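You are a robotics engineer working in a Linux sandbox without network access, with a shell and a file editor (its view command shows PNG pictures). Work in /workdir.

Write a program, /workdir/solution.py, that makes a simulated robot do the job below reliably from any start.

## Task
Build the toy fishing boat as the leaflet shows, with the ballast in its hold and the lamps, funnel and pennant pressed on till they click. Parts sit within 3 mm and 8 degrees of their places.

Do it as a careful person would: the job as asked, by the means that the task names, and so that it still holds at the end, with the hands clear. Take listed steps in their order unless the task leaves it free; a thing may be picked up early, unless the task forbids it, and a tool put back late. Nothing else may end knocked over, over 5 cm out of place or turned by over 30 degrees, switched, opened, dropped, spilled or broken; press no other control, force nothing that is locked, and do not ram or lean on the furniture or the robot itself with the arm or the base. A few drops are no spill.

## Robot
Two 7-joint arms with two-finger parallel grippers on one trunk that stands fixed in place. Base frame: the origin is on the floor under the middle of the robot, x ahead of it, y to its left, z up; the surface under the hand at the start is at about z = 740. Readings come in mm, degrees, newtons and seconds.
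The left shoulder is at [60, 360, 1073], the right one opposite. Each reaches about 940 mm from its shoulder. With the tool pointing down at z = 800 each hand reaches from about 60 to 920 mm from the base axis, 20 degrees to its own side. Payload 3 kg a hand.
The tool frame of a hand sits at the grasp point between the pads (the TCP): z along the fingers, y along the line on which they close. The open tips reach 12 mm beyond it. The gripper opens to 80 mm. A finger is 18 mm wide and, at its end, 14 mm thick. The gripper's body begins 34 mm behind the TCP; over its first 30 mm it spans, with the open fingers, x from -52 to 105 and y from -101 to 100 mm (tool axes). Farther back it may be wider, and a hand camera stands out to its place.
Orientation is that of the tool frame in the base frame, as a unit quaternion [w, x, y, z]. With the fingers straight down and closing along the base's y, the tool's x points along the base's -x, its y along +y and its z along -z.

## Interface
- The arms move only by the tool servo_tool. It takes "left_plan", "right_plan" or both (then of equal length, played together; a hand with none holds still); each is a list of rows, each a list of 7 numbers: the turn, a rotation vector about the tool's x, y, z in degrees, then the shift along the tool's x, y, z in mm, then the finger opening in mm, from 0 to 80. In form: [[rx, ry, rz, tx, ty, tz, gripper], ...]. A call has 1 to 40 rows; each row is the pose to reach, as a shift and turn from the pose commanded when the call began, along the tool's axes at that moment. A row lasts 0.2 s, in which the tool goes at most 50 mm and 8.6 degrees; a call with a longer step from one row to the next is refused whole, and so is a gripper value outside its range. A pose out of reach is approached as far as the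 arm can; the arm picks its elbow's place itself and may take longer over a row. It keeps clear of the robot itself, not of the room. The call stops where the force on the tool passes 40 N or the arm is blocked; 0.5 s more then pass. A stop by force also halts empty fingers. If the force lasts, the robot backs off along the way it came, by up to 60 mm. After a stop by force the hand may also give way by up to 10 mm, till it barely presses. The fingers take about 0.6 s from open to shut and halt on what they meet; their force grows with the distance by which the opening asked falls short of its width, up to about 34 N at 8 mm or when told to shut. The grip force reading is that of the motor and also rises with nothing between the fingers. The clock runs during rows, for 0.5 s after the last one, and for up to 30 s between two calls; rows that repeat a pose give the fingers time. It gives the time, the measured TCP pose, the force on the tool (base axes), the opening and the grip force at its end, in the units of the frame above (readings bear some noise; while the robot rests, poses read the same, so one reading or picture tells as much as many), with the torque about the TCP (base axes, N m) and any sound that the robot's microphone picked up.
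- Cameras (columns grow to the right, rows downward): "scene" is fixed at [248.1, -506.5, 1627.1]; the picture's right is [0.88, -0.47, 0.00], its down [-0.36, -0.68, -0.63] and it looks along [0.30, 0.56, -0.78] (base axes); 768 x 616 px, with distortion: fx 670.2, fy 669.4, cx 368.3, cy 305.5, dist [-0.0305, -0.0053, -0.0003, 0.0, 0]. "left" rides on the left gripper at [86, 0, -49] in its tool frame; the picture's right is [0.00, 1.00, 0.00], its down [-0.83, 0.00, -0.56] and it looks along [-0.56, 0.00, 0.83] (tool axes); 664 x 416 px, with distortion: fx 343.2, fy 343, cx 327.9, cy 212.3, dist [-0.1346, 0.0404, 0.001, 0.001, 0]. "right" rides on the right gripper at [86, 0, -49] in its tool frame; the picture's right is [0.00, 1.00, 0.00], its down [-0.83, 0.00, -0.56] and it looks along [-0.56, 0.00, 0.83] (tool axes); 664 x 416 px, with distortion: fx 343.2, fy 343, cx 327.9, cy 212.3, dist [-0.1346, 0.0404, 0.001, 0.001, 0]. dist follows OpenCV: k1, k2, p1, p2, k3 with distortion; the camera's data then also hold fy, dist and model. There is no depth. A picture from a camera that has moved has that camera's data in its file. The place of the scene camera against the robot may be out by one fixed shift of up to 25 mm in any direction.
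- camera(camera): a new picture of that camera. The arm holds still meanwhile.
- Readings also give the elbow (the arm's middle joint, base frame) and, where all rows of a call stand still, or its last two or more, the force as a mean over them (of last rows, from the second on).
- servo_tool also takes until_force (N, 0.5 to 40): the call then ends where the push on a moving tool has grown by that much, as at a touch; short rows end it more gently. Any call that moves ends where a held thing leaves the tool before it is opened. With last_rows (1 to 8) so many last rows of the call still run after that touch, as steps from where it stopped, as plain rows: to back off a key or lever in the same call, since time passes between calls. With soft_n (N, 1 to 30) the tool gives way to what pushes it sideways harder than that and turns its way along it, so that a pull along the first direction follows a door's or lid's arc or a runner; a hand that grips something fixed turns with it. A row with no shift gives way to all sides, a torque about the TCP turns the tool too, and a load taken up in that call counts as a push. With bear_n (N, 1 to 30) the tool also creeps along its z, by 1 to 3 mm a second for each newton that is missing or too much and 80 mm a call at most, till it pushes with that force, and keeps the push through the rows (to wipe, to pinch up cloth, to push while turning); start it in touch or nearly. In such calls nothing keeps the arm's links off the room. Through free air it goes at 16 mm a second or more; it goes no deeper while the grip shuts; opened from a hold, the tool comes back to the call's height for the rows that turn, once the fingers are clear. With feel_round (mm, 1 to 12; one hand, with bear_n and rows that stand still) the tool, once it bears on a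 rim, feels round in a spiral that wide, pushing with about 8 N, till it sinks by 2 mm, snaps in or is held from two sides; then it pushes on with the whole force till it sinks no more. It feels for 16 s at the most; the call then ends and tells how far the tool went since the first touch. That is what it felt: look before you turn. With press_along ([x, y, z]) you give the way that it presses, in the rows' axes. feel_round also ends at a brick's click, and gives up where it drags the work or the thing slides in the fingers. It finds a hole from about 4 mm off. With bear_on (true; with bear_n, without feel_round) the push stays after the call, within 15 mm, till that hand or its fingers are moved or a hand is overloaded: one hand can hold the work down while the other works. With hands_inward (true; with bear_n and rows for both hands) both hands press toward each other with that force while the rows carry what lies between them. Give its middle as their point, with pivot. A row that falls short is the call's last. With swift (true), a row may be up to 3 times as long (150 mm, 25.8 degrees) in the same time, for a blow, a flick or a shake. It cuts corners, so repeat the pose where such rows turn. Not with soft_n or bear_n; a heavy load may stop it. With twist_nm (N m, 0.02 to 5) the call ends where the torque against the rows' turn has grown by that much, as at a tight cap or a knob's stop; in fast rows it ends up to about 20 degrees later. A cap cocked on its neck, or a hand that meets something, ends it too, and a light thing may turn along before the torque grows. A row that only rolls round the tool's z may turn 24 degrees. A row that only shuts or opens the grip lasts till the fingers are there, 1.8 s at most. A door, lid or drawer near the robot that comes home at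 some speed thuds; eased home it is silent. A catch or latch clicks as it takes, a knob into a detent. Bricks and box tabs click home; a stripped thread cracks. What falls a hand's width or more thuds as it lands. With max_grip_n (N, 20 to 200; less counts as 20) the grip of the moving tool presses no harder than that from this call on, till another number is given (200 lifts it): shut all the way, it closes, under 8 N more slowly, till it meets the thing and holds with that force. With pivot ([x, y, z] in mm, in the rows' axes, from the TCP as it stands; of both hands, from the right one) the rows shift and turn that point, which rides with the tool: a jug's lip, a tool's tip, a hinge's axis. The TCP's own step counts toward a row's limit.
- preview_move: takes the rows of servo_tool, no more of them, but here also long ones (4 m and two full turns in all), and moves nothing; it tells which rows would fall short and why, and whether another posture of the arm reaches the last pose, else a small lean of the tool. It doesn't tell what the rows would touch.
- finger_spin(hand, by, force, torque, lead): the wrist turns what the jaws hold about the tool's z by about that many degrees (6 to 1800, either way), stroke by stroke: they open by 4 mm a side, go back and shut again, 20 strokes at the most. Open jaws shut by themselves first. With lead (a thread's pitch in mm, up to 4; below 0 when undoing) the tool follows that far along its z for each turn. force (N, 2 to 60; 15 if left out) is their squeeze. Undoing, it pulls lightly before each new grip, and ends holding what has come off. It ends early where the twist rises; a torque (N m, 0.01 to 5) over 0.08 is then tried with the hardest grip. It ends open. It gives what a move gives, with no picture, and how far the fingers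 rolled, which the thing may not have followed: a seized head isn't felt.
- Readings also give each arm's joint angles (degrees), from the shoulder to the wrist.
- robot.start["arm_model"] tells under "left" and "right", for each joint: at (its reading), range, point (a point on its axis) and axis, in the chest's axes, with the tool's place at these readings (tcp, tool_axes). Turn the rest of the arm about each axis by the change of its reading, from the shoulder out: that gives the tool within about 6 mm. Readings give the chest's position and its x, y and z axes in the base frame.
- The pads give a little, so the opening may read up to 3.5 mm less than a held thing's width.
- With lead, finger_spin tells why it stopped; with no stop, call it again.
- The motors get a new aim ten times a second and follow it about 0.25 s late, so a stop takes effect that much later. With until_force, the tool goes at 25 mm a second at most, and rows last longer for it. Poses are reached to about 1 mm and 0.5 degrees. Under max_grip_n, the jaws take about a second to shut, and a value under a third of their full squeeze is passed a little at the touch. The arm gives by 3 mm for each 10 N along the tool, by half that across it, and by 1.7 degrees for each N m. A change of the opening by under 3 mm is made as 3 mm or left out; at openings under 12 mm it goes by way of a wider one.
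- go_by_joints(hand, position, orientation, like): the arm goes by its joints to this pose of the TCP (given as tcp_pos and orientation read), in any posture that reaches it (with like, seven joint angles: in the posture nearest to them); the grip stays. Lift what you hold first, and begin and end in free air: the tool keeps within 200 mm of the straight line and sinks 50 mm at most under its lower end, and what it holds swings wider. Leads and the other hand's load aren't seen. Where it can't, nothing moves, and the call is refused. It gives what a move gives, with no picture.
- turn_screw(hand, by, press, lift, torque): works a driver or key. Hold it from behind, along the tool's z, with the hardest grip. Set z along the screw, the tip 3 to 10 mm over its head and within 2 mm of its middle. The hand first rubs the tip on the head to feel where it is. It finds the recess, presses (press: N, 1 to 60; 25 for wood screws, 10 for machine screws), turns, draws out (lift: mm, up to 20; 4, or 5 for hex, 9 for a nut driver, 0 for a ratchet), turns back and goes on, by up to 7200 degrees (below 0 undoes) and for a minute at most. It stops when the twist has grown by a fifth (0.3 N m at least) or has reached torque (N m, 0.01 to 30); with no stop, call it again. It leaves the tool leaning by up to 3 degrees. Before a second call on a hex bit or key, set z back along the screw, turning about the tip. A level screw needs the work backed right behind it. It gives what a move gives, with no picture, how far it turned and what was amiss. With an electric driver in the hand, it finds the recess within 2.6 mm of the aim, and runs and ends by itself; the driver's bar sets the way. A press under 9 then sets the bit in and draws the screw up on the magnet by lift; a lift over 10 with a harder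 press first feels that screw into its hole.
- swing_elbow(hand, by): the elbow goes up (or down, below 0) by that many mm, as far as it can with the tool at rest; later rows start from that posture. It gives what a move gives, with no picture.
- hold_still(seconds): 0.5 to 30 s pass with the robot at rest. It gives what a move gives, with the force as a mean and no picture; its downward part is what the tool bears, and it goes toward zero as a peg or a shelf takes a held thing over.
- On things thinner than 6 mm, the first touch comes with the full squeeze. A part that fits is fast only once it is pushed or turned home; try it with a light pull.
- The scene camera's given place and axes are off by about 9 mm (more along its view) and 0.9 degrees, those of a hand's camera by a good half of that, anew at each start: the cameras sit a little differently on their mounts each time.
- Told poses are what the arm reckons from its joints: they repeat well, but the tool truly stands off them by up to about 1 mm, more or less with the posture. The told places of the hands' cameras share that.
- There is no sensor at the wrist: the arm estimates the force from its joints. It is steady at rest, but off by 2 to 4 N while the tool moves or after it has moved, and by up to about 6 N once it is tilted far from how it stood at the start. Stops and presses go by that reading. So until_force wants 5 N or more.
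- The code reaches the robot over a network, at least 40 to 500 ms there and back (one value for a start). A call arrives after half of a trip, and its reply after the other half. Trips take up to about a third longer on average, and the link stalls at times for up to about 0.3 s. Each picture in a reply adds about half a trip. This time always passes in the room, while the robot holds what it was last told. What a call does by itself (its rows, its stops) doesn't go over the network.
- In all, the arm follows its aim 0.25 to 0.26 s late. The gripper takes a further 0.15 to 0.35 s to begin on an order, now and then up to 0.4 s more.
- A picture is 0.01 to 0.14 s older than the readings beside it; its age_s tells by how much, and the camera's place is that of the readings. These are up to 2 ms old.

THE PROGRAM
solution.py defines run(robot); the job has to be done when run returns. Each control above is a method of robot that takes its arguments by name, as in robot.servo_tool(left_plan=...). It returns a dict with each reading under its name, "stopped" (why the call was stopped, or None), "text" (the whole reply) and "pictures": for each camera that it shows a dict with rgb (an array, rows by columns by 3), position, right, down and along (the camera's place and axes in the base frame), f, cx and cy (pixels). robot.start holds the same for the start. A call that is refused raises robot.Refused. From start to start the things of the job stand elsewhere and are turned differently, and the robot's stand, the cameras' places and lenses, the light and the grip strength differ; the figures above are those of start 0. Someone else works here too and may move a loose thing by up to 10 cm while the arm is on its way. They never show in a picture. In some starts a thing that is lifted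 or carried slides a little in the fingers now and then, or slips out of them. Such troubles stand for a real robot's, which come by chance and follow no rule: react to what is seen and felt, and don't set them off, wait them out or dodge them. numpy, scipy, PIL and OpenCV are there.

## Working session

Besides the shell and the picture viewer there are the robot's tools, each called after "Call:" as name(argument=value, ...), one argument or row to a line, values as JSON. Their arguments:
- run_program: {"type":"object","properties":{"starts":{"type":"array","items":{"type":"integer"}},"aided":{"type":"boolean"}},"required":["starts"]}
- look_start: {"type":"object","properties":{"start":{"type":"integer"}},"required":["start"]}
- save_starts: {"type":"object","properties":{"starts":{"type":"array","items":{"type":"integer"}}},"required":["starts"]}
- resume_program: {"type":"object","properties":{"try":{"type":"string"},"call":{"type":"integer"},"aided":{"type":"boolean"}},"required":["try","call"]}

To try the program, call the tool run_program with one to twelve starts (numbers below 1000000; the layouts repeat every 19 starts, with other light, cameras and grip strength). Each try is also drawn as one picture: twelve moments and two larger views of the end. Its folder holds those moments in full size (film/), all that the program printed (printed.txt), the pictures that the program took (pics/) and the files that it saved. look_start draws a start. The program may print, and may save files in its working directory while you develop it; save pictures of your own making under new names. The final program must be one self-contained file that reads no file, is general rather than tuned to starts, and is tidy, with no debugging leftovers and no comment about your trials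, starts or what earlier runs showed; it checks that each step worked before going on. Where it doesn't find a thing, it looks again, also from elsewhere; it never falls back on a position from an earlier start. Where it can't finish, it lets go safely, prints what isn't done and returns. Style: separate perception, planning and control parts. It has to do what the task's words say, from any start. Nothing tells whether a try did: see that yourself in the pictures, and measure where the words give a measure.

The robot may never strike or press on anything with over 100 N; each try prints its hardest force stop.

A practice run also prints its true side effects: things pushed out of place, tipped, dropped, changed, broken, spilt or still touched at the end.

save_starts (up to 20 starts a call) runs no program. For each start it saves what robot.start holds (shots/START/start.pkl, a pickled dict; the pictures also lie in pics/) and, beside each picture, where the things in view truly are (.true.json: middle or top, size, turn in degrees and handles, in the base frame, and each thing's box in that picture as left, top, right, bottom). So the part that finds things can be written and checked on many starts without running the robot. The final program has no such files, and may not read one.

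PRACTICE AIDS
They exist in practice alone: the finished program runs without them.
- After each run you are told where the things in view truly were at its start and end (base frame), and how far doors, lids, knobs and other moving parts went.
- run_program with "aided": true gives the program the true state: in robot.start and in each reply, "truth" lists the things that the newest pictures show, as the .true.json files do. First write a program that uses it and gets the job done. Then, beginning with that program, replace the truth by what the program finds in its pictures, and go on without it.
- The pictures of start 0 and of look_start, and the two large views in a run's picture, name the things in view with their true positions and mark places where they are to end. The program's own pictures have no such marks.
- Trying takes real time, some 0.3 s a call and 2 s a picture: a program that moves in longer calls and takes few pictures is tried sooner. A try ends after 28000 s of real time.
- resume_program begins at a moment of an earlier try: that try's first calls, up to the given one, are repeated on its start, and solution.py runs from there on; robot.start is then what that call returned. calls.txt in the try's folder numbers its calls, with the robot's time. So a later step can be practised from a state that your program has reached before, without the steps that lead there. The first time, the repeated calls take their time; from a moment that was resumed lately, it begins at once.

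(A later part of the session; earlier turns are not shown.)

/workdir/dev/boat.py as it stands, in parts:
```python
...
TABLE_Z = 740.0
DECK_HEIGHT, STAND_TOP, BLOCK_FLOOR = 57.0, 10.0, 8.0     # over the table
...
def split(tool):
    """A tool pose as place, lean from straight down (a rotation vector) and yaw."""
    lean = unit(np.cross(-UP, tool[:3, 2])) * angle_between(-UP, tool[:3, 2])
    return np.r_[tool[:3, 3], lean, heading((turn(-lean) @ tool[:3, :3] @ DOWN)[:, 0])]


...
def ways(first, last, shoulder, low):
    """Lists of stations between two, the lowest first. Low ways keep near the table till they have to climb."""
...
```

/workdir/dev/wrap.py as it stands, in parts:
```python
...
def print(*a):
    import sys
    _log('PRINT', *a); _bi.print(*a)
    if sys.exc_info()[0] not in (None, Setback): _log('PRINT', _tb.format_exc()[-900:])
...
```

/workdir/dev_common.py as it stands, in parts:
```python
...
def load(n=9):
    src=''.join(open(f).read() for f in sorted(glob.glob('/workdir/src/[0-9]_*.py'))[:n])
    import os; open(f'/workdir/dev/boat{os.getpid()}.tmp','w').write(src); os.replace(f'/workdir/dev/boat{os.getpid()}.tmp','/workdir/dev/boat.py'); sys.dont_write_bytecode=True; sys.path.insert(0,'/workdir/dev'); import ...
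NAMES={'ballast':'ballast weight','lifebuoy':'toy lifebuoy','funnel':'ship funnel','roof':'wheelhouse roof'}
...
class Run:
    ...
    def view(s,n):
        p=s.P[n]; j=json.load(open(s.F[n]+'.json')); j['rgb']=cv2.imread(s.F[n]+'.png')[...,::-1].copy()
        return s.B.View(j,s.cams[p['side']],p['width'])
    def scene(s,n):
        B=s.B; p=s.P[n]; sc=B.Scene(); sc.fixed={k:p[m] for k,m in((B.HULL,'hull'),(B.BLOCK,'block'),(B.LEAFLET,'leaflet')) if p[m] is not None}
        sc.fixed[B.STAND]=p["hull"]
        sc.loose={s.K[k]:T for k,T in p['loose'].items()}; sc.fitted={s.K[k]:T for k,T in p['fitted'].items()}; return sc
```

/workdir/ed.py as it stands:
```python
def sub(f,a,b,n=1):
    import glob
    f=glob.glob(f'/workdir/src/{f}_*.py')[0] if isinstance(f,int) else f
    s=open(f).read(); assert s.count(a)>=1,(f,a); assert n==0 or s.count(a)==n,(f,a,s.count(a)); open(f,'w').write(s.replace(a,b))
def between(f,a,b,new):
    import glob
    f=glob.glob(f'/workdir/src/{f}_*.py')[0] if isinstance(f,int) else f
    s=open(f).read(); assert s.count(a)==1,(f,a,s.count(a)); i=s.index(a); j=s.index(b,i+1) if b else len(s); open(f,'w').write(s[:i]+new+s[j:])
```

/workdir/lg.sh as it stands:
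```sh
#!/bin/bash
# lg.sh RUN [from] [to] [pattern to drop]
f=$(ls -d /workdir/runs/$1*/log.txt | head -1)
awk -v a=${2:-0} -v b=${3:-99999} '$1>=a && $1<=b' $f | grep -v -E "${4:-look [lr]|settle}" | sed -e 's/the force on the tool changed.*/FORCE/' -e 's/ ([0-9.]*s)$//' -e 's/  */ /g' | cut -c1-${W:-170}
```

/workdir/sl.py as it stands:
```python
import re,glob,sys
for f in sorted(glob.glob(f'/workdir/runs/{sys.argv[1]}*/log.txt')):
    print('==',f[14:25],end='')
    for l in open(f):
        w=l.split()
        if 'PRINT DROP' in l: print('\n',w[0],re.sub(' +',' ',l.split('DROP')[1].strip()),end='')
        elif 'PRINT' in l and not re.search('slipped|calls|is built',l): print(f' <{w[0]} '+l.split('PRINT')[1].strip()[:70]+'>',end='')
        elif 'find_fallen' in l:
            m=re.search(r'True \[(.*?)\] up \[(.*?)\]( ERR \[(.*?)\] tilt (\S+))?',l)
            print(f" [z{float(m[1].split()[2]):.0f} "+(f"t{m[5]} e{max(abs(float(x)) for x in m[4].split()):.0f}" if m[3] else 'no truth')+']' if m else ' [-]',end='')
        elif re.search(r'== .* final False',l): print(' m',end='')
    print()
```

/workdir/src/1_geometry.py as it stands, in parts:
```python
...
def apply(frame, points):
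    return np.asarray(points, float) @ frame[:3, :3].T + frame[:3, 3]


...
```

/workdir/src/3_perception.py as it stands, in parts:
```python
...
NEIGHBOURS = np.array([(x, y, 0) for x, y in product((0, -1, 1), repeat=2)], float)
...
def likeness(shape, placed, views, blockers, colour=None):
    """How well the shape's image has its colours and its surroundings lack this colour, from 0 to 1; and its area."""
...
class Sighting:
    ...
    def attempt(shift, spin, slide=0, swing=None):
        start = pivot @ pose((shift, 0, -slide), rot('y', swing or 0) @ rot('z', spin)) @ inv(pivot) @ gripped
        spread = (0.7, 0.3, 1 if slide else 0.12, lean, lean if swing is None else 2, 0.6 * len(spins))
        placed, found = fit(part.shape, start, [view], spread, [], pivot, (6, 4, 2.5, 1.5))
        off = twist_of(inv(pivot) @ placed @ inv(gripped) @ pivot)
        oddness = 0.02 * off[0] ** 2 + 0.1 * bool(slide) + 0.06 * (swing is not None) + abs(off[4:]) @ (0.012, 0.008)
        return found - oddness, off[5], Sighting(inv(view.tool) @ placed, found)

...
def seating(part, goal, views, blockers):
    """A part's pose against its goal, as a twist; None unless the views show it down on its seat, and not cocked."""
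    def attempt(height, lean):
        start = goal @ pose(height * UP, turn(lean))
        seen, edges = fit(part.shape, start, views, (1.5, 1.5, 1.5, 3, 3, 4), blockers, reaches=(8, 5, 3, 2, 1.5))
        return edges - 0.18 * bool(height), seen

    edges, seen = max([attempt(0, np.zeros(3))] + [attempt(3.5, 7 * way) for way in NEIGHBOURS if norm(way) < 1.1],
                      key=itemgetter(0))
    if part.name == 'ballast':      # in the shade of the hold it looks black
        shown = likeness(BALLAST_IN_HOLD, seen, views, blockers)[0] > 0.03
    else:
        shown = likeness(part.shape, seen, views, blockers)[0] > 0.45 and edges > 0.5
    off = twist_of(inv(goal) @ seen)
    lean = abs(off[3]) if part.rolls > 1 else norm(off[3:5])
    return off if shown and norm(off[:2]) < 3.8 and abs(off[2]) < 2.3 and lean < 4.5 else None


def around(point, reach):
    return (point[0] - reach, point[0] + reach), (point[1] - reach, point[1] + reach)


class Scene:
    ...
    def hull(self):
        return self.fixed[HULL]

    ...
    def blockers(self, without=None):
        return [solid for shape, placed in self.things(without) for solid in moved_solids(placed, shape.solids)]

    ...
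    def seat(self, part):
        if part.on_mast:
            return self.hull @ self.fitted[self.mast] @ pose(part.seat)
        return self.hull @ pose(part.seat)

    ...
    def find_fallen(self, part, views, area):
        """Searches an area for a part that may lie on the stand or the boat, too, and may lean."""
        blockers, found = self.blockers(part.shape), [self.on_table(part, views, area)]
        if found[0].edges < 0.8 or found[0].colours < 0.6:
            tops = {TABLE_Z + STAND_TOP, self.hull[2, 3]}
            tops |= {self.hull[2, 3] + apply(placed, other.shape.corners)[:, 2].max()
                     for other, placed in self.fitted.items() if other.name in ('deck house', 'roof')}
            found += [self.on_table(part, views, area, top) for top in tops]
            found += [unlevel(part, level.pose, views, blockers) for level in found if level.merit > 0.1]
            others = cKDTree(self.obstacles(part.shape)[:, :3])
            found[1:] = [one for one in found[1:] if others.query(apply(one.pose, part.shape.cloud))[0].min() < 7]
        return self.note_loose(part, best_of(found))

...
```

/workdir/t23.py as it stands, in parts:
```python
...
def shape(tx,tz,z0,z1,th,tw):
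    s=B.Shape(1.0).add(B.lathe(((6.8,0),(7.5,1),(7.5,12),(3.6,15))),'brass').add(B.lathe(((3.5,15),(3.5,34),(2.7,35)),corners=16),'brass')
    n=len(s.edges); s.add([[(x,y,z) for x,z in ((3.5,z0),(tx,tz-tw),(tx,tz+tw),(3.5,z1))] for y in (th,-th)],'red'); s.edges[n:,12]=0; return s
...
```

```bash
cd /workdir && python3 sl.py 035; grep -h "confirm" runs/035*/log.txt | grep -E "hatch|drum|lifeb|roof|ballast" | sed 's/  */ /g' | cut -c1-160 | awk '{print}' | head -70
```

```text
== 035_start24
 49 ballast [-3.08 0.57] 27.6 m m m m
 161 hatch cover [-2.52 -0.73] 6.7 <164 hatch cover: it is not seen on its seat> [z797 t0/0 e1]
 205 net drum [0.25 3.4 ] 23.1 <208 net drum: it is not seen on its seat> [z813 t26/26 e1]
 241 lifebuoy [ 0.81 -3.56] 12.8 <244 lifebuoy: it is not seen on its seat> [-] [z805 t31/28 e1] m m m
 404 roof [-1.36 -1.96] 7.5 m m
== 035_start27
 50 ballast [ 3.33 -0.17] 28.3 m m m m
 150 hatch cover [-2.79 0.18] 6.7 <153 hatch cover: it is not seen on its seat> [z797 t0/0 e1]
 191 net drum [ 3.66 -0.77] 22.7 <194 net drum: it is not seen on its seat> [z814 t28/28 e1]
 232 lifebuoy [2.46 2.14] 12.5 m m
 345 roof [-1.11 2.54] 8.6 <348 roof: it is not seen on its seat> [-] [-] <375 roof: it is not to be seen> [-] [-] <403 roof: it is not to be seen> [-] [-] <428 roof: it is not to be seen> [-] [-] <452 roof: it is not to be seen> [-] [-] <477 roof: it is not to be seen> [-] [-] <502 roof: it is not to be seen> [-] [-] <526 roof: it is not to be seen> [-] [-] <552 roof: it is not to be seen> <553 Not done: roof, roof lamp, mast, lookout tub, pennant>
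== 035_start3/
 50 ballast [1.18 2.04] 28.3 m m m m
 166 hatch cover [0.67 2.15] 4.9 <169 hatch cover: it is not seen on its seat> [z794 t7/6 e0]
 213 net drum [ 0.09 -3.31] 7.2
 231 lifebuoy [1.35 2.73] 12.9 m m
 334 roof [-0.93 -2.33] 8.3 m m
== 035_start37
 51 ballast [-2.42 2.22] 27.7 m m m <183 hatch cover: the right arm was stopped: it fell short> [z740 t0/0 e1] <217 hatch cover: the right arm was stopped: it fell short> [z740 t0/0 e1]
 244 hatch cover [2.35 0.55] 4.9 <247 hatch cover: it is not seen on its seat> [z794 t8/10 e1]
 288 net drum [-1.6 1.94] 22.9 <291 net drum: it is not seen on its seat> [z813 t32/32 e2] m
 357 lifebuoy [2.19 1.87] 12.4 [z752 t90/90 e0] m m
 482 roof [-2.17 1.75] -0.5 m m m m
 52 152.4 confirm ballast True [-0.18 0.04 0.14 -0.92 0.9 -0.66] ERR [-0.07 -0.76 -0.33] tilt 0/0 yaw -91.0/90 (0.1s)
 164 441.6 confirm hatch cover False e0.67 off [ 0.01 -0. -0.09 -0. 0.01 0. ] ERR [-2.47 -4.63 -6.7 ] tilt 0/0 yaw 90.0/-90 (0.7s)
 174 471.3 confirm hatch cover False e0.76 off [-0.03 0.07 -0.06 0. -0.01 -0. ] ERR [-2.57 -5.01 -6.59] tilt 0/0 yaw 90.0/-90 (1.6s)
 192 514.2 confirm hatch cover True [ 0.37 0.07 0.86 -1.55 1.71 0.88] ERR [-0.24 -1.4 -0.75] tilt 0/0 yaw -90.0/-90 (0.2s)
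 208 546.7 confirm net drum False e0.81 off [-0. 0. 0.06 -0.01 -0. 0. ] ERR [ 1.61 -0.25 -13.88] tilt 26/0 yaw 90.0/-90 (0.5s)
 214 563.0 confirm net drum False e0.83 off [ 0.02 -0.02 0.03 -0. -0.01 -0. ] ERR [ 1.6 -0.1 -13.95] tilt 26/0 yaw 90.0/-90 (1.9s)
 229 596.5 confirm net drum True [-0.71 0.05 -0.37 -0.17 4.22 -0.04] ERR [ 0.35 -0.21 0.03] tilt 9/0 yaw 91.0/-90 (0.2s)
 244 626.2 confirm lifebuoy False e0.82 off [-0. -0. -0.08 0. 0. -0. ] ERR [ 3.54 -3.08 -8.03] tilt 31/0 yaw -91.0/-90 (0.4s)
 251 644.0 confirm lifebuoy False e0.82 off [ 0.01 -0.03 -0.01 0. -0.01 -0. ] ERR [ 3.9 -3.23 -8.07] tilt 31/0 yaw -91.0/-90 (1.4s)
 298 755.1 confirm lifebuoy True [ 0.73 -0.44 0.16 -0.57 -0.23 -0.29] ERR [ 0.32 -0.95 -0.08] tilt 0/0 yaw 2.0/90 (0.1s)
 407 1035.4 confirm roof True [ 0.28 -0.1 -0.47 -0.34 0.66 -0.45] ERR [0.22 0.12 0.76] tilt 0/0 yaw 90.0/0 (0.2s)
 518 1324.5 confirm hatch cover True [ 0.21 -0.32 0.54 2.1 2.53 -0.54] ERR [-0.02 -1.42 -0.54] tilt 0/0 yaw -90.0/-89 (0.3s)
 518 1324.5 confirm net drum True [-0.02 0.02 -0.9 -0.04 1.78 -0.01] ERR [ 0.37 -0.42 -0.07] tilt 9/0 yaw 90.0/-90 (0.4s)
 518 1324.5 confirm lifebuoy True [ 0.55 -0.37 -0.74 -0.48 -0.02 -0.06] ERR [ 0.19 -1.42 -0.08] tilt 0/0 yaw 2.0/90 (0.3s)
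 53 148.6 confirm ballast True [-0.01 0.04 0.11 0.7 -0.11 -0.01] ERR [-0.02 -0.85 -0.1 ] tilt 0/0 yaw 90.0/-90 (0.2s)
 153 429.6 confirm hatch cover False e0.70 off [ 0. -0. 0.13 -0. -0.01 0.01] ERR [-0.75 2.11 -6.48] tilt 0/0 yaw -90.0/-90 (0.6s)
 162 455.0 confirm hatch cover False e0.74 off [ 0.01 -0.06 0.17 0. -0. 0. ] ERR [-0.51 1.97 -6.36] tilt 0/0 yaw -90.0/-90 (2.1s)
 179 492.7 confirm hatch cover True [ 1.06 -0.87 2.06 0.65 1.16 0.73] ERR [ 0.66 0.11 -0.18] tilt 0/0 yaw -89.0/90 (0.2s)
 194 521.7 confirm net drum False e0.79 off [ 0.02 0.01 0.09 0. -0.01 0. ] ERR [ 0.18 -1.02 -12.75] tilt 28/0 yaw -84.0/90 (0.7s)
 200 535.0 confirm net drum False e0.79 off [ 0. -0. 0.27 0. -0.01 -0. ] ERR [ 0.23 -1.07 -12.92] tilt 28/0 yaw -84.0/-90 (1.7s)
 216 572.4 confirm net drum True [ 0.17 -0.3 -0.14 1.19 -0.74 0.92] ERR [ 2.73 -1.02 0.05] tilt 9/0 yaw 90.0/-90 (0.1s)
 235 620.2 confirm lifebuoy True [-0.97 2.7 -0.32 -1.82 -1.09 0.11] ERR [-0.8 -5.53 -8.86] tilt 33/0 yaw 95.0/-90 (0.2s)
 348 908.2 confirm roof False e0.57 off [ 0. -0. 0.25 0. -0.01 -0.01] ERR [-1.24 2.09 -8.19] tilt 2/0 yaw 90.0/-0 (0.6s)
 357 930.8 confirm roof False e0.64 off [ 0.02 -0.06 0.22 0. 0. 0. ] ERR [-1.38 1.97 -8.25] tilt 2/0 yaw 90.0/-90 (2.0s)
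 384 998.2 confirm roof False e0.64 off [-0. -0. 0.22 0. 0. -0. ] ERR [-2.9 1.64 -8.28] tilt 2/0 yaw 90.0/-90 (2.0s)
 409 1056.1 confirm roof False e0.64 off [-0. 0. 0.25 0.01 0. 0. ] ERR [-2.84 1.69 -8.28] tilt 2/0 yaw 90.0/-90 (2.0s)
 434 1115.8 confirm roof False e0.63 off [ 0. -0.01 0.21 0.01 0. 0. ] ERR [-2.75 1.8 -8.24] tilt 2/0 yaw 90.0/-90 (2.4s)
 458 1175.2 confirm roof False e0.64 off [ 0. 0.01 0.21 0. 0. -0. ] ERR [-2.98 1.7 -8.29] tilt 2/0 yaw 90.0/-90 (1.9s)
 483 1233.1 confirm roof False e0.65 off [ 0. -0.01 0.24 0. -0. -0. ] ERR [-2.79 1.75 -8.29] tilt 2/0 yaw 90.0/-90 (2.0s)
 508 1289.8 confirm roof False e0.64 off [ 0. 0.01 0.21 0. -0. 0. ] ERR [-2.86 1.62 -8.26] tilt 2/0 yaw 90.0/-90 (2.6s)
 533 1351.9 confirm roof False e0.64 off [-0. -0.01 0.25 0. 0. -0. ] ERR [-2.73 1.7 -8.29] tilt 2/0 yaw 90.0/-90 (2.0s)
 53 157.0 confirm ballast True [ 0.24 -0.16 -0.21 0.25 0.5 -0.21] ERR [ 1.37 0.74 -28.25] tilt 0/0 yaw -90.0/-90 (0.2s)
 169 461.0 confirm hatch cover False e0.74 off [-0. 0. -0.21 -0. -0. -0. ] ERR [-1. -1.43 -4.53] tilt 7/0 yaw 90.0/-90 (0.7s)
 179 488.0 confirm hatch cover False e0.73 off [ 0.02 0. 0.1 0. -0. 0. ] ERR [-1.14 -1.44 -4.71] tilt 7/0 yaw 90.0/-90 (1.9s)
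 198 553.1 confirm hatch cover True [-0.38 0.59 -0.82 0.13 0.85 0. ] ERR [ 1.05 -1.77 -0.05] tilt 0/0 yaw 90.0/90 (0.1s)
 216 595.9 confirm net drum True [-0.3 -0.05 -0.72 1.47 -1.18 -0.51] ERR [-0.21 -0.23 0.34] tilt 62/0 yaw 90.0/90 (0.2s)
 234 638.8 confirm lifebuoy True [-0.25 0.28 0.34 -0.1 0.33 -0.65] ERR [-1.07 -0.36 -0.01] tilt 0/0 yaw -92.0/-90 (0.1s)
 337 900.9 confirm roof True [ 0.12 0.12 -0.03 0.09 0.64 -0.39] ERR [ 0.7 -1.12 0.85] tilt 0/0 yaw -90.0/90 (0.2s)
 458 1194.6 confirm hatch cover True [-0.17 0.61 0.94 -3.44 -2.6 0.63] ERR [-0.18 0.29 -0.43] tilt 0/0 yaw 90.0/90 (0.3s)
 458 1194.6 confirm net drum True [-0.38 -0.99 -0.3 0.13 -0.81 0.49] ERR [-1.98 0.3 0.05] tilt 63/0 yaw 90.0/89 (0.4s)
 458 1194.6 confirm lifebuoy True [-0.08 0.07 -0.09 -0.34 -0.16 -0.32] ERR [-0.92 -0.71 0.04] tilt 0/0 yaw -92.0/-91 (0.3s)
 54 150.1 confirm ballast True [ 0.77 -0.22 0.63 0.05 1.5 -0.4 ] ERR [ 1.87 -2.45 -28.03] tilt 0/0 yaw 90.0/90 (0.2s)
 247 700.4 confirm hatch cover False e0.56 off [-0.01 0. -0.19 -0. -0. 0. ] ERR [-1.17 -1.13 -5.33] tilt 8/0 yaw -90.0/-90 (0.5s)
 258 729.3 confirm hatch cover False e0.68 off [-0.14 0.07 0.09 0.01 -0.01 -0.02] ERR [-0.7 -0.95 -4.69] tilt 8/0 yaw -90.0/-90 (1.5s)
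 275 767.8 confirm hatch cover True [ 0.14 -0.56 1.06 1.3 0.46 -0.15] ERR [-0.45 0.94 -0.69] tilt 0/0 yaw -90.0/90 (0.1s)
 291 797.8 confirm net drum False e0.72 off [-0. 0. -0.51 0. 0. -0. ] ERR [ -2. -1.75 -13.67] tilt 32/0 yaw 99.0/91 (0.6s)
 297 811.1 confirm net drum False e0.80 off [-0.01 0.02 0.01 0. 0. -0.01] ERR [ -1.63 -1.59 -13.5 ] tilt 32/0 yaw 99.0/-89 (1.7s)
 341 934.0 confirm net drum True [ 0.17 -0.73 -0.71 -0.27 -0.04 0.41] ERR [ 1.21 -1.62 -0.58] tilt 45/0 yaw 91.0/-90 (0.1s)
 360 980.2 confirm lifebuoy True [ 0.26 0.15 0.39 0.38 -0.01 0.47] ERR [0.06 0.32 0.13] tilt 0/0 yaw -176.0/0 (0.1s)
 485 1313.8 confirm roof True [ 0.97 -0.55 -0.4 0.1 0.05 -0.03] ERR [ 0.67 -0.3 0.71] tilt 0/0 yaw 0.0/180 (0.1s)
 645 1708.0 confirm hatch cover True [-0.46 -0.29 0.62 -2.52 0.32 0.11] ERR [-2.13 -0.6 -0.74] tilt 0/0 yaw -90.0/90 (0.3s)
 645 1708.0 confirm net drum True [-0.04 -0.62 -0.88 -0.01 -0.02 -0.34] ERR [-0.49 -0.6 -0.25] tilt 45/0 yaw 90.0/-90 (0.4s)
 645 1708.0 confirm lifebuoy True [ 0.13 0.26 -0.45 -0.47 0.56 -0.12] ERR [-1.29 -0.6 -0.25] tilt 0/0 yaw -177.0/0 (0.3s)
```

```bash
cd /workdir && grep -n -E "fell short|FORCE.*40|stop.*40 N" runs/035_start37/log.txt | head; grep -n -E "^ *[0-9]+ +[0-9.]+ +servo [lr] [0-9]+  .*(stopped|short|reach)" runs/035_start37/log.txt | cut -c1-260
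```

```text
350: 183  502.2 PRINT hatch cover: the right arm was stopped: it fell short
405: 216  606.1    servo r 2  [414.3, 1.0, 763.8] F [0.0, -1.2, -1.0] w 19.2 q [  50   28   -3  134    5   18 -183] el -193 stops so far: 1, the hardest at 40 N stopped in row 1 (right hand): the force on the tool passed its limit at 40 N (the readings are from after the
406: 217  608.2    servo r 7  [414.6, 1.5, 818.5] F [-0.4, -0.1, -2.6] w 25.6 q [  49   20   -4  136    3   25 -182] el -222 stops so far: 1, the hardest at 40 N
407: 217  608.2 PRINT hatch cover: the right arm was stopped: it fell short
409: 218  613.9    servo r 24  [415.8, -143.4, 1179.5] F [-0.6, -0.7, -2.3] w 25.6 q [  36  -26   -4  129   -2   77 -117] el -401 stops so far: 1, the hardest at 40 N
410: 219  619.2    servo r 23  [419.8, -431.0, 1179.6] F [0.1, 0.2, -1.6] w 25.6 q [ -8 -35  -2 136  -1  79 -10] el -347 stops so far: 1, the hardest at 40 N
412: 220  624.5    servo l 23  [418.1, 5.0, 986.2] F [1.4, -1.3, 0.0] w 79.7 q [ -2  12  43 118   8  72  38] el 308 stops so far: 1, the hardest at 40 N
415: 222  628.6    servo l 16  [383.0, 97.1, 964.3] F [-1.2, 0.7, -0.7] w 79.7 q [  2 -16  39 150  15  44 -42] el 309 stops so far: 1, the hardest at 40 N
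418: 224  634.4    servo l 24  [442.3, -70.8, 965.2] F [1.9, 1.1, 0.6] w 79.7 q [   6   17   44  119  -15   50 -170] el 287 stops so far: 1, the hardest at 40 N
419: 225  635.9    servo l 4  [450.0, -92.4, 965.3] F [-0.6, 1.2, -1.8] w 79.7 q [   6   22   46  114  -19   52 -188] el 283 stops so far: 1, the hardest at 40 N
405: 216  606.1    servo r 2  [414.3, 1.0, 763.8] F [0.0, -1.2, -1.0] w 19.2 q [  50   28   -3  134    5   18 -183] el -193 stops so far: 1, the hardest at 40 N stopped in row 1 (right hand): the force on the tool passed its limit at 40 N (the readings are fro
```

```bash
cd /workdir && W=250 ./lg.sh 035_start37 166 218 'look [lr]|settle|opening|note_loose'
```

```text
 166 458.3 servo r 14 7.0 [476.2, 52.8, 764.5] F [-0.2, -0.8, -1.7] w 25.0 q [ 44 36 0 117 -1 26 -178] el -182
 167 459.7 servo r 2 [476.2, 52.7, 764.6] F [-0.4, -0.6, -2.0] w 10.9 q [ 44 36 1 118 -1 26 -178] el -182
 168 461.4 servo r 5 [476.4, 52.7, 785.1] F [-1.0, -0.5, -2.5] w 10.9 q [ 44 33 1 119 -1 28 -178] el -190
 168 461.4 route right to [657.9 -68. 842.8] y45 t0 rows 37 top 868 room 11 
 169 468.7 servo r 24 [497.5, 38.4, 810.1] F [0.6, 1.2, -1.5] w 10.6 q [ 72 36 -29 116 28 36 -42] el -143
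 170 472.2 servo r 14 [658.2, -69.1, 842.8] F [-0.6, -0.4, -1.2] w 10.6 q [ 57 44 -35 98 32 49 -38] el -162
 171 472.2 find_in_hand hatch cover e0.74 GERR [ 0.2 0.93 -0.52] tilt 0/0 yaw -90.0/-90 change [ 0.39 -0. -0.01] [ 0.01 -0.01 -0.24] ERR [-0.07 0.65 -0.5 ] tilt 0/0 yaw -90.0/-89
 171 472.2 track_boat True [660.57 2.15 797.15] -89.81 
 172 474.3 servo r 3 [662.7, -65.5, 840.5] F [-7.3, -6.2, 26.0] w 10.9 q [ 56 45 -34 97 32 49 -38] el -162
 173 475.9 servo r 5 [661.8, -64.6, 841.2] F [-0.2, -0.8, -2.1] w 10.6 q [ 56 45 -35 97 32 49 -37] el -162
 174 477.6 servo r 5 [661.2, -65.2, 857.3] F [-0.8, -0.1, -2.0] w 10.6 q [ 56 43 -35 97 30 50 -36] el -165
 175 479.0 swing r 0 [661.3, -65.5, 856.9] F [0.4, -1.6, -1.9] w 10.6 q [ 43 38 -20 98 16 47 -28] el -203 right hand out of reach, approached as far as the arm can: row 1
 175 479.0 route right to [ 420. -430. 1180.] y-0 t0 rows 26 top 1180 room 11 
 176 484.5 servo r 24 [449.3, -386.6, 1178.2] F [-1.0, -0.2, -2.5] w 10.6 q [ 33 -36 -29 132 -16 80 12] el -463
 177 485.8 servo r 3 [419.5, -431.5, 1177.7] F [-1.3, -0.1, -2.2] w 10.6 q [ 30 -42 -31 135 -20 83 9] el -477
 178 487.7 go_by r 0 [420.0, -430.1, 1179.4] F [-2.2, -0.4, -1.5] w 10.6 q [ -7 -35 -3 136 -2 79 -9] el -351
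 178 487.7 route right to [415. 2.1 784.7] y45 t0 rows 29 top 1179 room 11 
 179 493.3 servo r 24 [415.7, 1.9, 927.6] F [-0.3, -1.1, -1.6] w 10.6 q [ 18 6 28 135 -4 40 4] el -291
 180 495.2 servo r 6 [416.3, 2.1, 786.0] F [0.3, -0.4, -0.7] w 10.6 q [ 25 27 18 134 -21 22 16] el -248
 181 498.6 servo r 14 5 [416.1, 2.1, 763.7] F [-1.1, -1.1, 0.3] w 10.6 q [ 26 30 16 132 -23 21 17] el -238
 182 500.1 servo r 2 [416.1, 2.1, 763.5] F [-0.8, -0.1, 1.4] w 24.6 q [ 26 30 16 132 -23 21 17] el -239
 183 502.2 servo r 7 [416.0, 2.2, 817.9] F [-0.4, -1.3, -2.5] w 24.6 q [ 22 22 21 135 -18 26 13] el -260
 183 502.2 PRINT hatch cover: the right arm was stopped: it fell short
 183 502.2 route right to [ 420. -430. 1180.] y-0 t0 rows 28 top 1180 room 18 
 184 507.9 servo r 24 [417.6, -315.0, 1179.4] F [0.2, -0.4, -2.8] w 24.6 q [ 1 -36 5 137 3 80 -8] el -354
 185 509.5 servo r 5 [418.3, -430.8, 1180.6] F [-0.1, 0.1, -2.7] w 24.6 q [ -7 -35 -3 136 -2 79 -9] el -351
 185 509.5 route left to [420.2 2.9 985.2] y-0 t25 rows 22 top 1179 room 18 
 186 515.0 servo l 23 [422.7, 3.0, 985.4] F [1.1, -1.0, 1.1] w 79.7 q [ 28 10 11 117 14 73 33] el 281
 187 515.0 route left to [381.7 96.5 964.1] y-70 t0 rows 15 top 985 room 18 
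 188 519.1 servo l 16 [384.5, 97.1, 963.4] F [1.8, 1.2, -1.4] w 79.7 q [ 29 -13 11 150 3 42 -34] el 342
 189 519.1 route left to [449.9 -90.8 964.1] y110 t0 rows 27 top 964 room 18 
 190 524.9 servo l 24 [444.3, -70.1, 965.6] F [1.5, -0.1, -1.6] w 79.7 q [ 37 12 12 119 -4 49 -179] el 259
 191 526.4 servo l 4 [451.1, -92.0, 965.9] F [-0.2, 1.5, -0.8] w 79.7 q [ 35 16 15 115 -5 50 -197] el 250
 192 526.4 find_fallen hatch cover True [414.5 0.67 739.8 ] up [-0. 0. 1.] ERR [-0.5 -1.33 0.3 ] tilt 0/0 yaw -88.0/92
 192 526.4 route right to [414.5 0.7 869.3] y137 t0 rows 31 top 1180 room 18 
 192 526.4 route right to [660.8 -64.8 843.7] y-45 t-0 rows 35 top 869 room 11 
 192 526.4 next_move == hatch cover right cost 1.3 w12 [414.5 0.7 764.3] y137 t0 > [660.8 -64.8 814.7] y-45 t-0 final True
 192 526.4 route left to [ 420. 430. 1180.] y-0 t0 rows 44 top 1180 room 18 
 193 543.2 servo l 24 [438.1, 141.4, 1181.2] F [2.0, 0.1, -0.8] w 79.7 q [ 18 -23 10 126 4 76 -112] el 361
 194 548.1 servo l 21 [421.0, 432.7, 1181.0] F [0.4, 1.8, -0.1] w 79.7 q [-20 -35 7 135 4 80 -15] el 312
 194 548.1 route right to [414.5 0.7 869.3] y137 t0 rows 31 top 1180 room 18 
 195 553.7 servo r 24 [414.8, -0.3, 1064.5] F [-0.6, -1.1, -1.1] w 24.6 q [ 35 -7 10 127 1 60 -93] el -322
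 196 555.9 servo r 8 [414.7, -1.3, 866.5] F [-0.2, -0.8, -2.0] w 24.6 q [ 35 13 10 136 -5 31 -88] el -262
 197 555.9 recognise hatch cover True [415.25 2.65 739.75] ERR [0.24 0.65 0.25] tilt 0/0 yaw -88.0/92
 198 558.0 servo r 4 [415.2, 1.4, 799.3] F [0.0, -1.2, -2.6] w 24.6 q [ 36 23 8 135 -9 22 -85] el -233
 199 558.0 recognise hatch cover True [415. 2.59 739.68] ERR [-0.01 0.6 0.18] tilt 0/0 yaw -88.0/92
 200 562.2 servo r 14 7.0 [415.2, 2.5, 764.4] F [-0.6, 0.7, -2.2] w 24.6 q [ 37 29 7 134 -11 18 -84] el -217
 201 563.6 servo r 2 [415.2, 2.5, 764.5] F [-0.7, 0.6, -2.0] w 10.6 q [ 37 29 7 134 -11 18 -84] el -217
 202 565.3 servo r 5 [414.6, 2.2, 784.2] F [-1.2, -1.2, -1.8] w 10.6 q [ 36 26 8 135 -10 20 -84] el -226
 202 565.3 route right to [661.2 -65.2 843.9] y-45 t-0 rows 36 top 869 room 11 
 203 572.0 servo r 24 [518.2, -25.9, 809.4] F [-0.4, 1.2, -2.7] w 10.6 q [ 59 30 -21 122 20 31 40] el -182
 204 575.2 servo r 13 [661.7, -66.0, 844.2] F [-1.4, -0.1, -2.4] w 10.6 q [ 50 42 -28 98 25 47 56] el -181
 205 575.2 find_in_hand hatch cover e0.84 GERR [-0.43 0.41 -0.3 ] tilt 0/0 yaw 91.0/-89 change [ 0.22 -0.03 -0.04] [-0. -0.01 0.04] ERR [-0.61 0.54 -0.26] tilt 0/0 yaw 91.0/-89
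 205 575.2 track_boat True [660.69 2.46 797.04] -89.90 
 206 577.3 servo r 3 [664.6, -66.4, 840.6] F [-5.0, -5.1, 21.9] w 10.6 q [ 50 42 -27 97 25 47 56] el -181
 207 579.0 servo r 5 [662.4, -65.1, 842.1] F [-1.2, -0.5, -2.9] w 10.6 q [ 50 42 -27 98 25 47 56] el -181
 208 580.6 servo r 5 [662.2, -65.2, 856.9] F [0.0, -0.4, -2.3] w 10.6 q [ 50 40 -28 98 24 48 57] el -184
 209 581.7 swing r 0 [662.2, -65.3, 856.8] F [0.4, -0.1, -1.5] w 10.6 q [ 47 39 -24 98 20 47 59] el -193 right hand out of reach, approached as far as the arm can: row 1
 209 581.7 route right to [ 420. -430. 1180.] y-0 t0 rows 26 top 1180 room 11 
 210 587.3 servo r 24 [447.9, -385.4, 1179.4] F [0.4, 0.0, -1.6] w 10.6 q [ 26 -34 -24 133 -13 80 9] el -440
 211 588.5 servo r 3 [418.6, -430.2, 1179.8] F [0.9, 0.0, -1.5] w 10.6 q [ 23 -40 -25 136 -16 82 5] el -448
 212 590.3 go_by r 0 [420.3, -430.3, 1179.8] F [-0.9, 0.0, -1.7] w 10.6 q [ -7 -35 -3 136 -2 79 -9] el -351
 212 590.3 route right to [414.5 1.9 784.7] y-135 t-0 rows 47 top 1180 room 11 
 213 595.9 servo r 24 [415.1, -116.7, 1180.0] F [-0.9, -0.8, -2.3] w 10.6 q [ 41 -24 -6 127 -2 77 -127] el -399
 214 601.5 servo r 24 [413.2, 0.7, 785.1] F [-0.3, -0.5, -1.9] w 10.6 q [ 50 25 -4 135 6 20 -184] el -204
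 215 605.0 servo r 14 5 [413.8, 1.0, 763.7] F [-0.6, -1.6, 0.8] w 10.6 q [ 50 28 -4 134 5 18 -183] el -193
 216 606.1 servo r 2 [414.3, 1.0, 763.8] F [0.0, -1.2, -1.0] w 19.2 q [ 50 28 -3 134 5 18 -183] el -193 stops so far: 1, the hardest at 40 N stopped in row 1 (right hand): the force on the tool passed its limit at 40 N (the readings are from after th
 217 608.2 servo r 7 [414.6, 1.5, 818.5] F [-0.4, -0.1, -2.6] w 25.6 q [ 49 20 -4 136 3 25 -182] el -222 stops so far: 1, the hardest at 40 N
 217 608.2 PRINT hatch cover: the right arm was stopped: it fell short
 217 608.2 route right to [ 420. -430. 1180.] y-0 t0 rows 46 top 1180 room 18 
 218 613.9 servo r 24 [415.8, -143.4, 1179.5] F [-0.6, -0.7, -2.3] w 25.6 q [ 36 -26 -4 129 -2 77 -117] el -401 stops so far: 1, the hardest at 40 N
```

```bash
cd /workdir && python3 - <<'E'
from ed import *
sub(3,'''    edges, seen = max([attempt(0, np.zeros(3))] + [attempt(3.5, 7 * way) for way in NEIGHBOURS if norm(way) < 1.1],
                      key=itemgetter(0))
''','''    ways = [way for way in NEIGHBOURS if norm(way) < 1.1]
    guesses = [(0, ways[0]), (part.lead, ways[0])] + [(3.5, 7 * way) for way in ways] + [(0.6 * part.lead, 30 * way) for way in ways]
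    edges, seen = max((attempt(*guess) for guess in guesses), key=itemgetter(0))
''')
sub(3,'''            tops = {TABLE_Z + STAND_TOP, self.hull[2, 3]}
''','''            tops = {TABLE_Z + STAND_TOP, self.hull[2, 3], self.seat(part)[2, 3] + part.lead / 2}
''')
sub(3,"if other.name in ('deck house', 'roof')}","if other.name in ('deck house', 'wheelhouse', 'roof')}")
E
cat > t47.py <<'E'
from dev_common import *
B=load(); inv=np.linalg.inv
f=B.fit
def g(*a,**k):
    r=f(*a,**k); L.append(r[1]); return r
B.fit=g
for a in sys.argv[1:]:
    name,c,n=a.split(':'); R=Run(B,name); c=int(c); p=R.K[n]; sc=R.scene(c); L=[]; later=[k for k in R.P if k>c][0]; goal=sc.hull@R.P[later]['fitted'][n]
    print(a,B.seating(p,goal,[R.view(c)],sc.blockers(p.shape)),np.array(L),B.likeness(p.shape,goal,[R.view(c)],sc.blockers(p.shape)))
E
python3 t47.py 035_start27:235:lifebuoy 035_start3:53:ballast 035_start37:54:ballast 035_start24:52:ballast 035_start24:298:lifebuoy
cat > t48.py <<'E'
from dev_common import *
B=load(); R=Run(B,sys.argv[1]); cs=[k for k in R.P if k<=int(sys.argv[2])][-3:]; sc=R.scene(cs[-1]); p=R.K[sys.argv[3]]; V=[R.view(k) for k in cs]; t=time.time()
print(sc.find_fallen(p,V,B.around(sc.seat(p)[:3,3],170)),p in sc.loose and B.apply(sc.loose[p],p.shape.middle),R.P[cs[-1]]['truth'].get(NAMES.get(p.name,p.name))['centre'],time.time()-t)
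E
python3 t48.py 035_start27 357 roof;  python3 t48.py 035_start24 251 lifebuoy
```

```text
035_start27:235:lifebuoy [-0.97  2.6  -0.33 -2.1  -1.03  0.09] [0.58 0.25 0.21 0.59 0.32 0.26 0.23 0.33 0.73 0.37 0.34 0.39] (np.float64(0.5188151488190448), np.float64(217.04036701915913))
035_start3:53:ballast None [0.11 0.62 0.13 0.14 0.17 0.19 0.12 0.46 0.5  0.43 0.14 0.28] (np.float64(0.10200267313167191), np.float64(112.64288054591876))
035_start37:54:ballast None [0.11 0.41 0.24 0.2  0.18 0.29 0.12 0.46 0.19 0.21 0.25 0.2 ] (np.float64(0.08887341452969576), np.float64(118.47724194468518))
035_start24:52:ballast [-0.19  0.04  0.13 -0.91  0.91 -0.08] [0.65 0.4  0.7  0.59 0.64 0.51 0.43 0.26 0.44 0.17 0.14 0.14] (np.float64(0.006167027147757105), np.float64(115.35896838049736))
035_start24:298:lifebuoy [ 0.73 -0.43  0.18 -0.59 -0.22 -0.17] [0.9  0.29 0.9  0.83 0.82 0.88 0.83 0.26 0.35 0.45 0.38 0.28] (np.float64(0.7946690253473327), np.float64(243.2675652526518))
True [613.94  -9.03 859.86] [613.0, -8.0, 860.0] 5.506122589111328
False False [657.0, 304.0, 810.0] 3.7241885662078857
```

```bash
cd /workdir; ls; wc -l src/*; grep -n "def seating" -A75 src/3_perception.py
```

```text
build.sh
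data
dev
dev_common.py
ed.py
exp1.py
exp2.py
exp3.py
exp4.py
fit0.py
geo0.py
hull0.py
hull1.py
lg.sh
lib0.py
lib1.py
mont.py
mos.py
parts0.py
pics
run_survey.py
runs
shots
sl.py
sm.sh
solution.py
src
start0
t1.py
t10.py
t11.py
t12.py
t13.py
t14.py
t15.py
t16.py
t17.py
t18.py
t19.py
t2.py
t20.py
t21.py
t22.py
t23.py
t24.py
t25.py
t26.py
t27.py
t3.py
t30.py
t31.py
t32.py
t33.py
t34.py
t35.py
t36.py
t37.py
t38.py
t39.py
t4.py
t40.py
t41.py
t42.py
t43.py
t44.py
t45.py
t46.py
t47.py
t48.py
t5.py
t6.py
t7.py
t8.py
t9.py
v
   238 src/1_geometry.py
   260 src/2_kit.py
   596 src/3_perception.py
   516 src/4_planning.py
   109 src/5_control.py
   334 src/6_job.py
  2053 total
408:def seating(part, goal, views, blockers):
409-    """A part's pose against its goal, as a twist; None unless the views show it down on its seat, and not cocked."""
410-    def attempt(height, lean):
411-        start = goal @ pose(height * UP, turn(lean))
412-        seen, edges = fit(part.shape, start, views, (1.5, 1.5, 1.5, 3, 3, 4), blockers, reaches=(8, 5, 3, 2, 1.5))
413-        return edges - 0.18 * bool(height), seen
414-
415-    ways = [way for way in NEIGHBOURS if norm(way) < 1.1]
416-    guesses = [(0, ways[0]), (part.lead, ways[0])] + [(3.5, 7 * way) for way in ways] + [(0.6 * part.lead, 30 * way) for way in ways]
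417-    edges, seen = max((attempt(*guess) for guess in guesses), key=itemgetter(0))
418-    if part.name == 'ballast':      # in the shade of the hold it looks black
419-        shown = likeness(BALLAST_IN_HOLD, seen, views, blockers)[0] > 0.03
420-    else:
421-        shown = likeness(part.shape, seen, views, blockers)[0] > 0.45 and edges > 0.5
422-    off = twist_of(inv(goal) @ seen)
423-    lean = abs(off[3]) if part.rolls > 1 else norm(off[3:5])
424-    return off if shown and norm(off[:2]) < 3.8 and abs(off[2]) < 2.3 and lean < 4.5 else None
425-
426-
427-def around(point, reach):
428-    return (point[0] - reach, point[0] + reach), (point[1] - reach, point[1] + reach)
429-
430-
431-class Scene:
432-    """What is known of the things in the room."""
433-    AREA = ((270, 1020), (-640, 700))
434-
435-    def __init__(self):
436-        self.fixed = {}     # the hull, its stand, the leaflet and the mast's block: their poses by their shapes
437-        self.loose = {}     # the poses of loose parts
438-        self.fitted = {}    # the poses of fitted parts, on the hull
439-        self.tumbled = set()    # the parts that may have fallen
440-        self.clutter = np.zeros((0, 3))
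441-
442-    @property
443-    def hull(self):
444-        return self.fixed[HULL]
445-
446-    def things(self, without=None):
447-        things = list(self.fixed.items()) + [(part.shape, placed) for part, placed in self.loose.items()]
448-        things += [(part.shape, self.hull @ placed) for part, placed in self.fitted.items()]
449-        return [(shape, placed) for shape, placed in things if shape is not without]
450-
451-    def blockers(self, without=None):
452-        return [solid for shape, placed in self.things(without) for solid in moved_solids(placed, shape.solids)]
453-
454-    def obstacles(self, without=None):
455-        """Points on everything that stands about, each with the room to be added to it."""
456-        rooms = {LEAFLET: 10, STAND: 2}
457-        clouds = [(apply(placed, shape.cloud), rooms.get(shape, 0)) for shape, placed in self.things(without)]
458-        return np.vstack([np.c_[cloud, np.full(len(cloud), room)] for cloud, room in clouds + [(self.clutter, 8)]])
459-
460-    def seat(self, part):
461-        if part.on_mast:
462-            return self.hull @ self.fitted[self.mast] @ pose(part.seat)
463-        return self.hull @ pose(part.seat)
464-
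465-    @property
466-    def mast(self):
467-        return next(part for part in self.fitted if part.name == 'mast')
468-
469-    def find_hull(self, views):
470-        hull = search(HULL, 'wood', [pose((TABLE_Z + DECK_HEIGHT) * UP)], 1, views, self.AREA, [])
471-        leaflet = find_leaflet(views)
472-        sightings = {HULL: hull, STAND: hull, LEAFLET: leaflet}
473-        self.fixed.update({shape: found.pose for shape, found in sightings.items() if found.merit > 0.3})
474-        return HULL in self.fixed
475-
476-    def calibrate(self, views):
477-        """Learns how the cameras sit on their mounts from many views of the hull; tells how well these agree."""
478-        hull, found = fit(HULL, self.hull, views, (8, 8, 0.7, 0.1, 0.1, 3), [],
479-                          reaches=(32, 24, 24, 16, 16, 16, 10, 10, 6, 4, 3, 2, 1.5, 1.5), calibrate=True)
480-        self.fixed.update({HULL: hull, STAND: hull})
481-        return found
482-
483-    def take_stock(self, parts, views):
```

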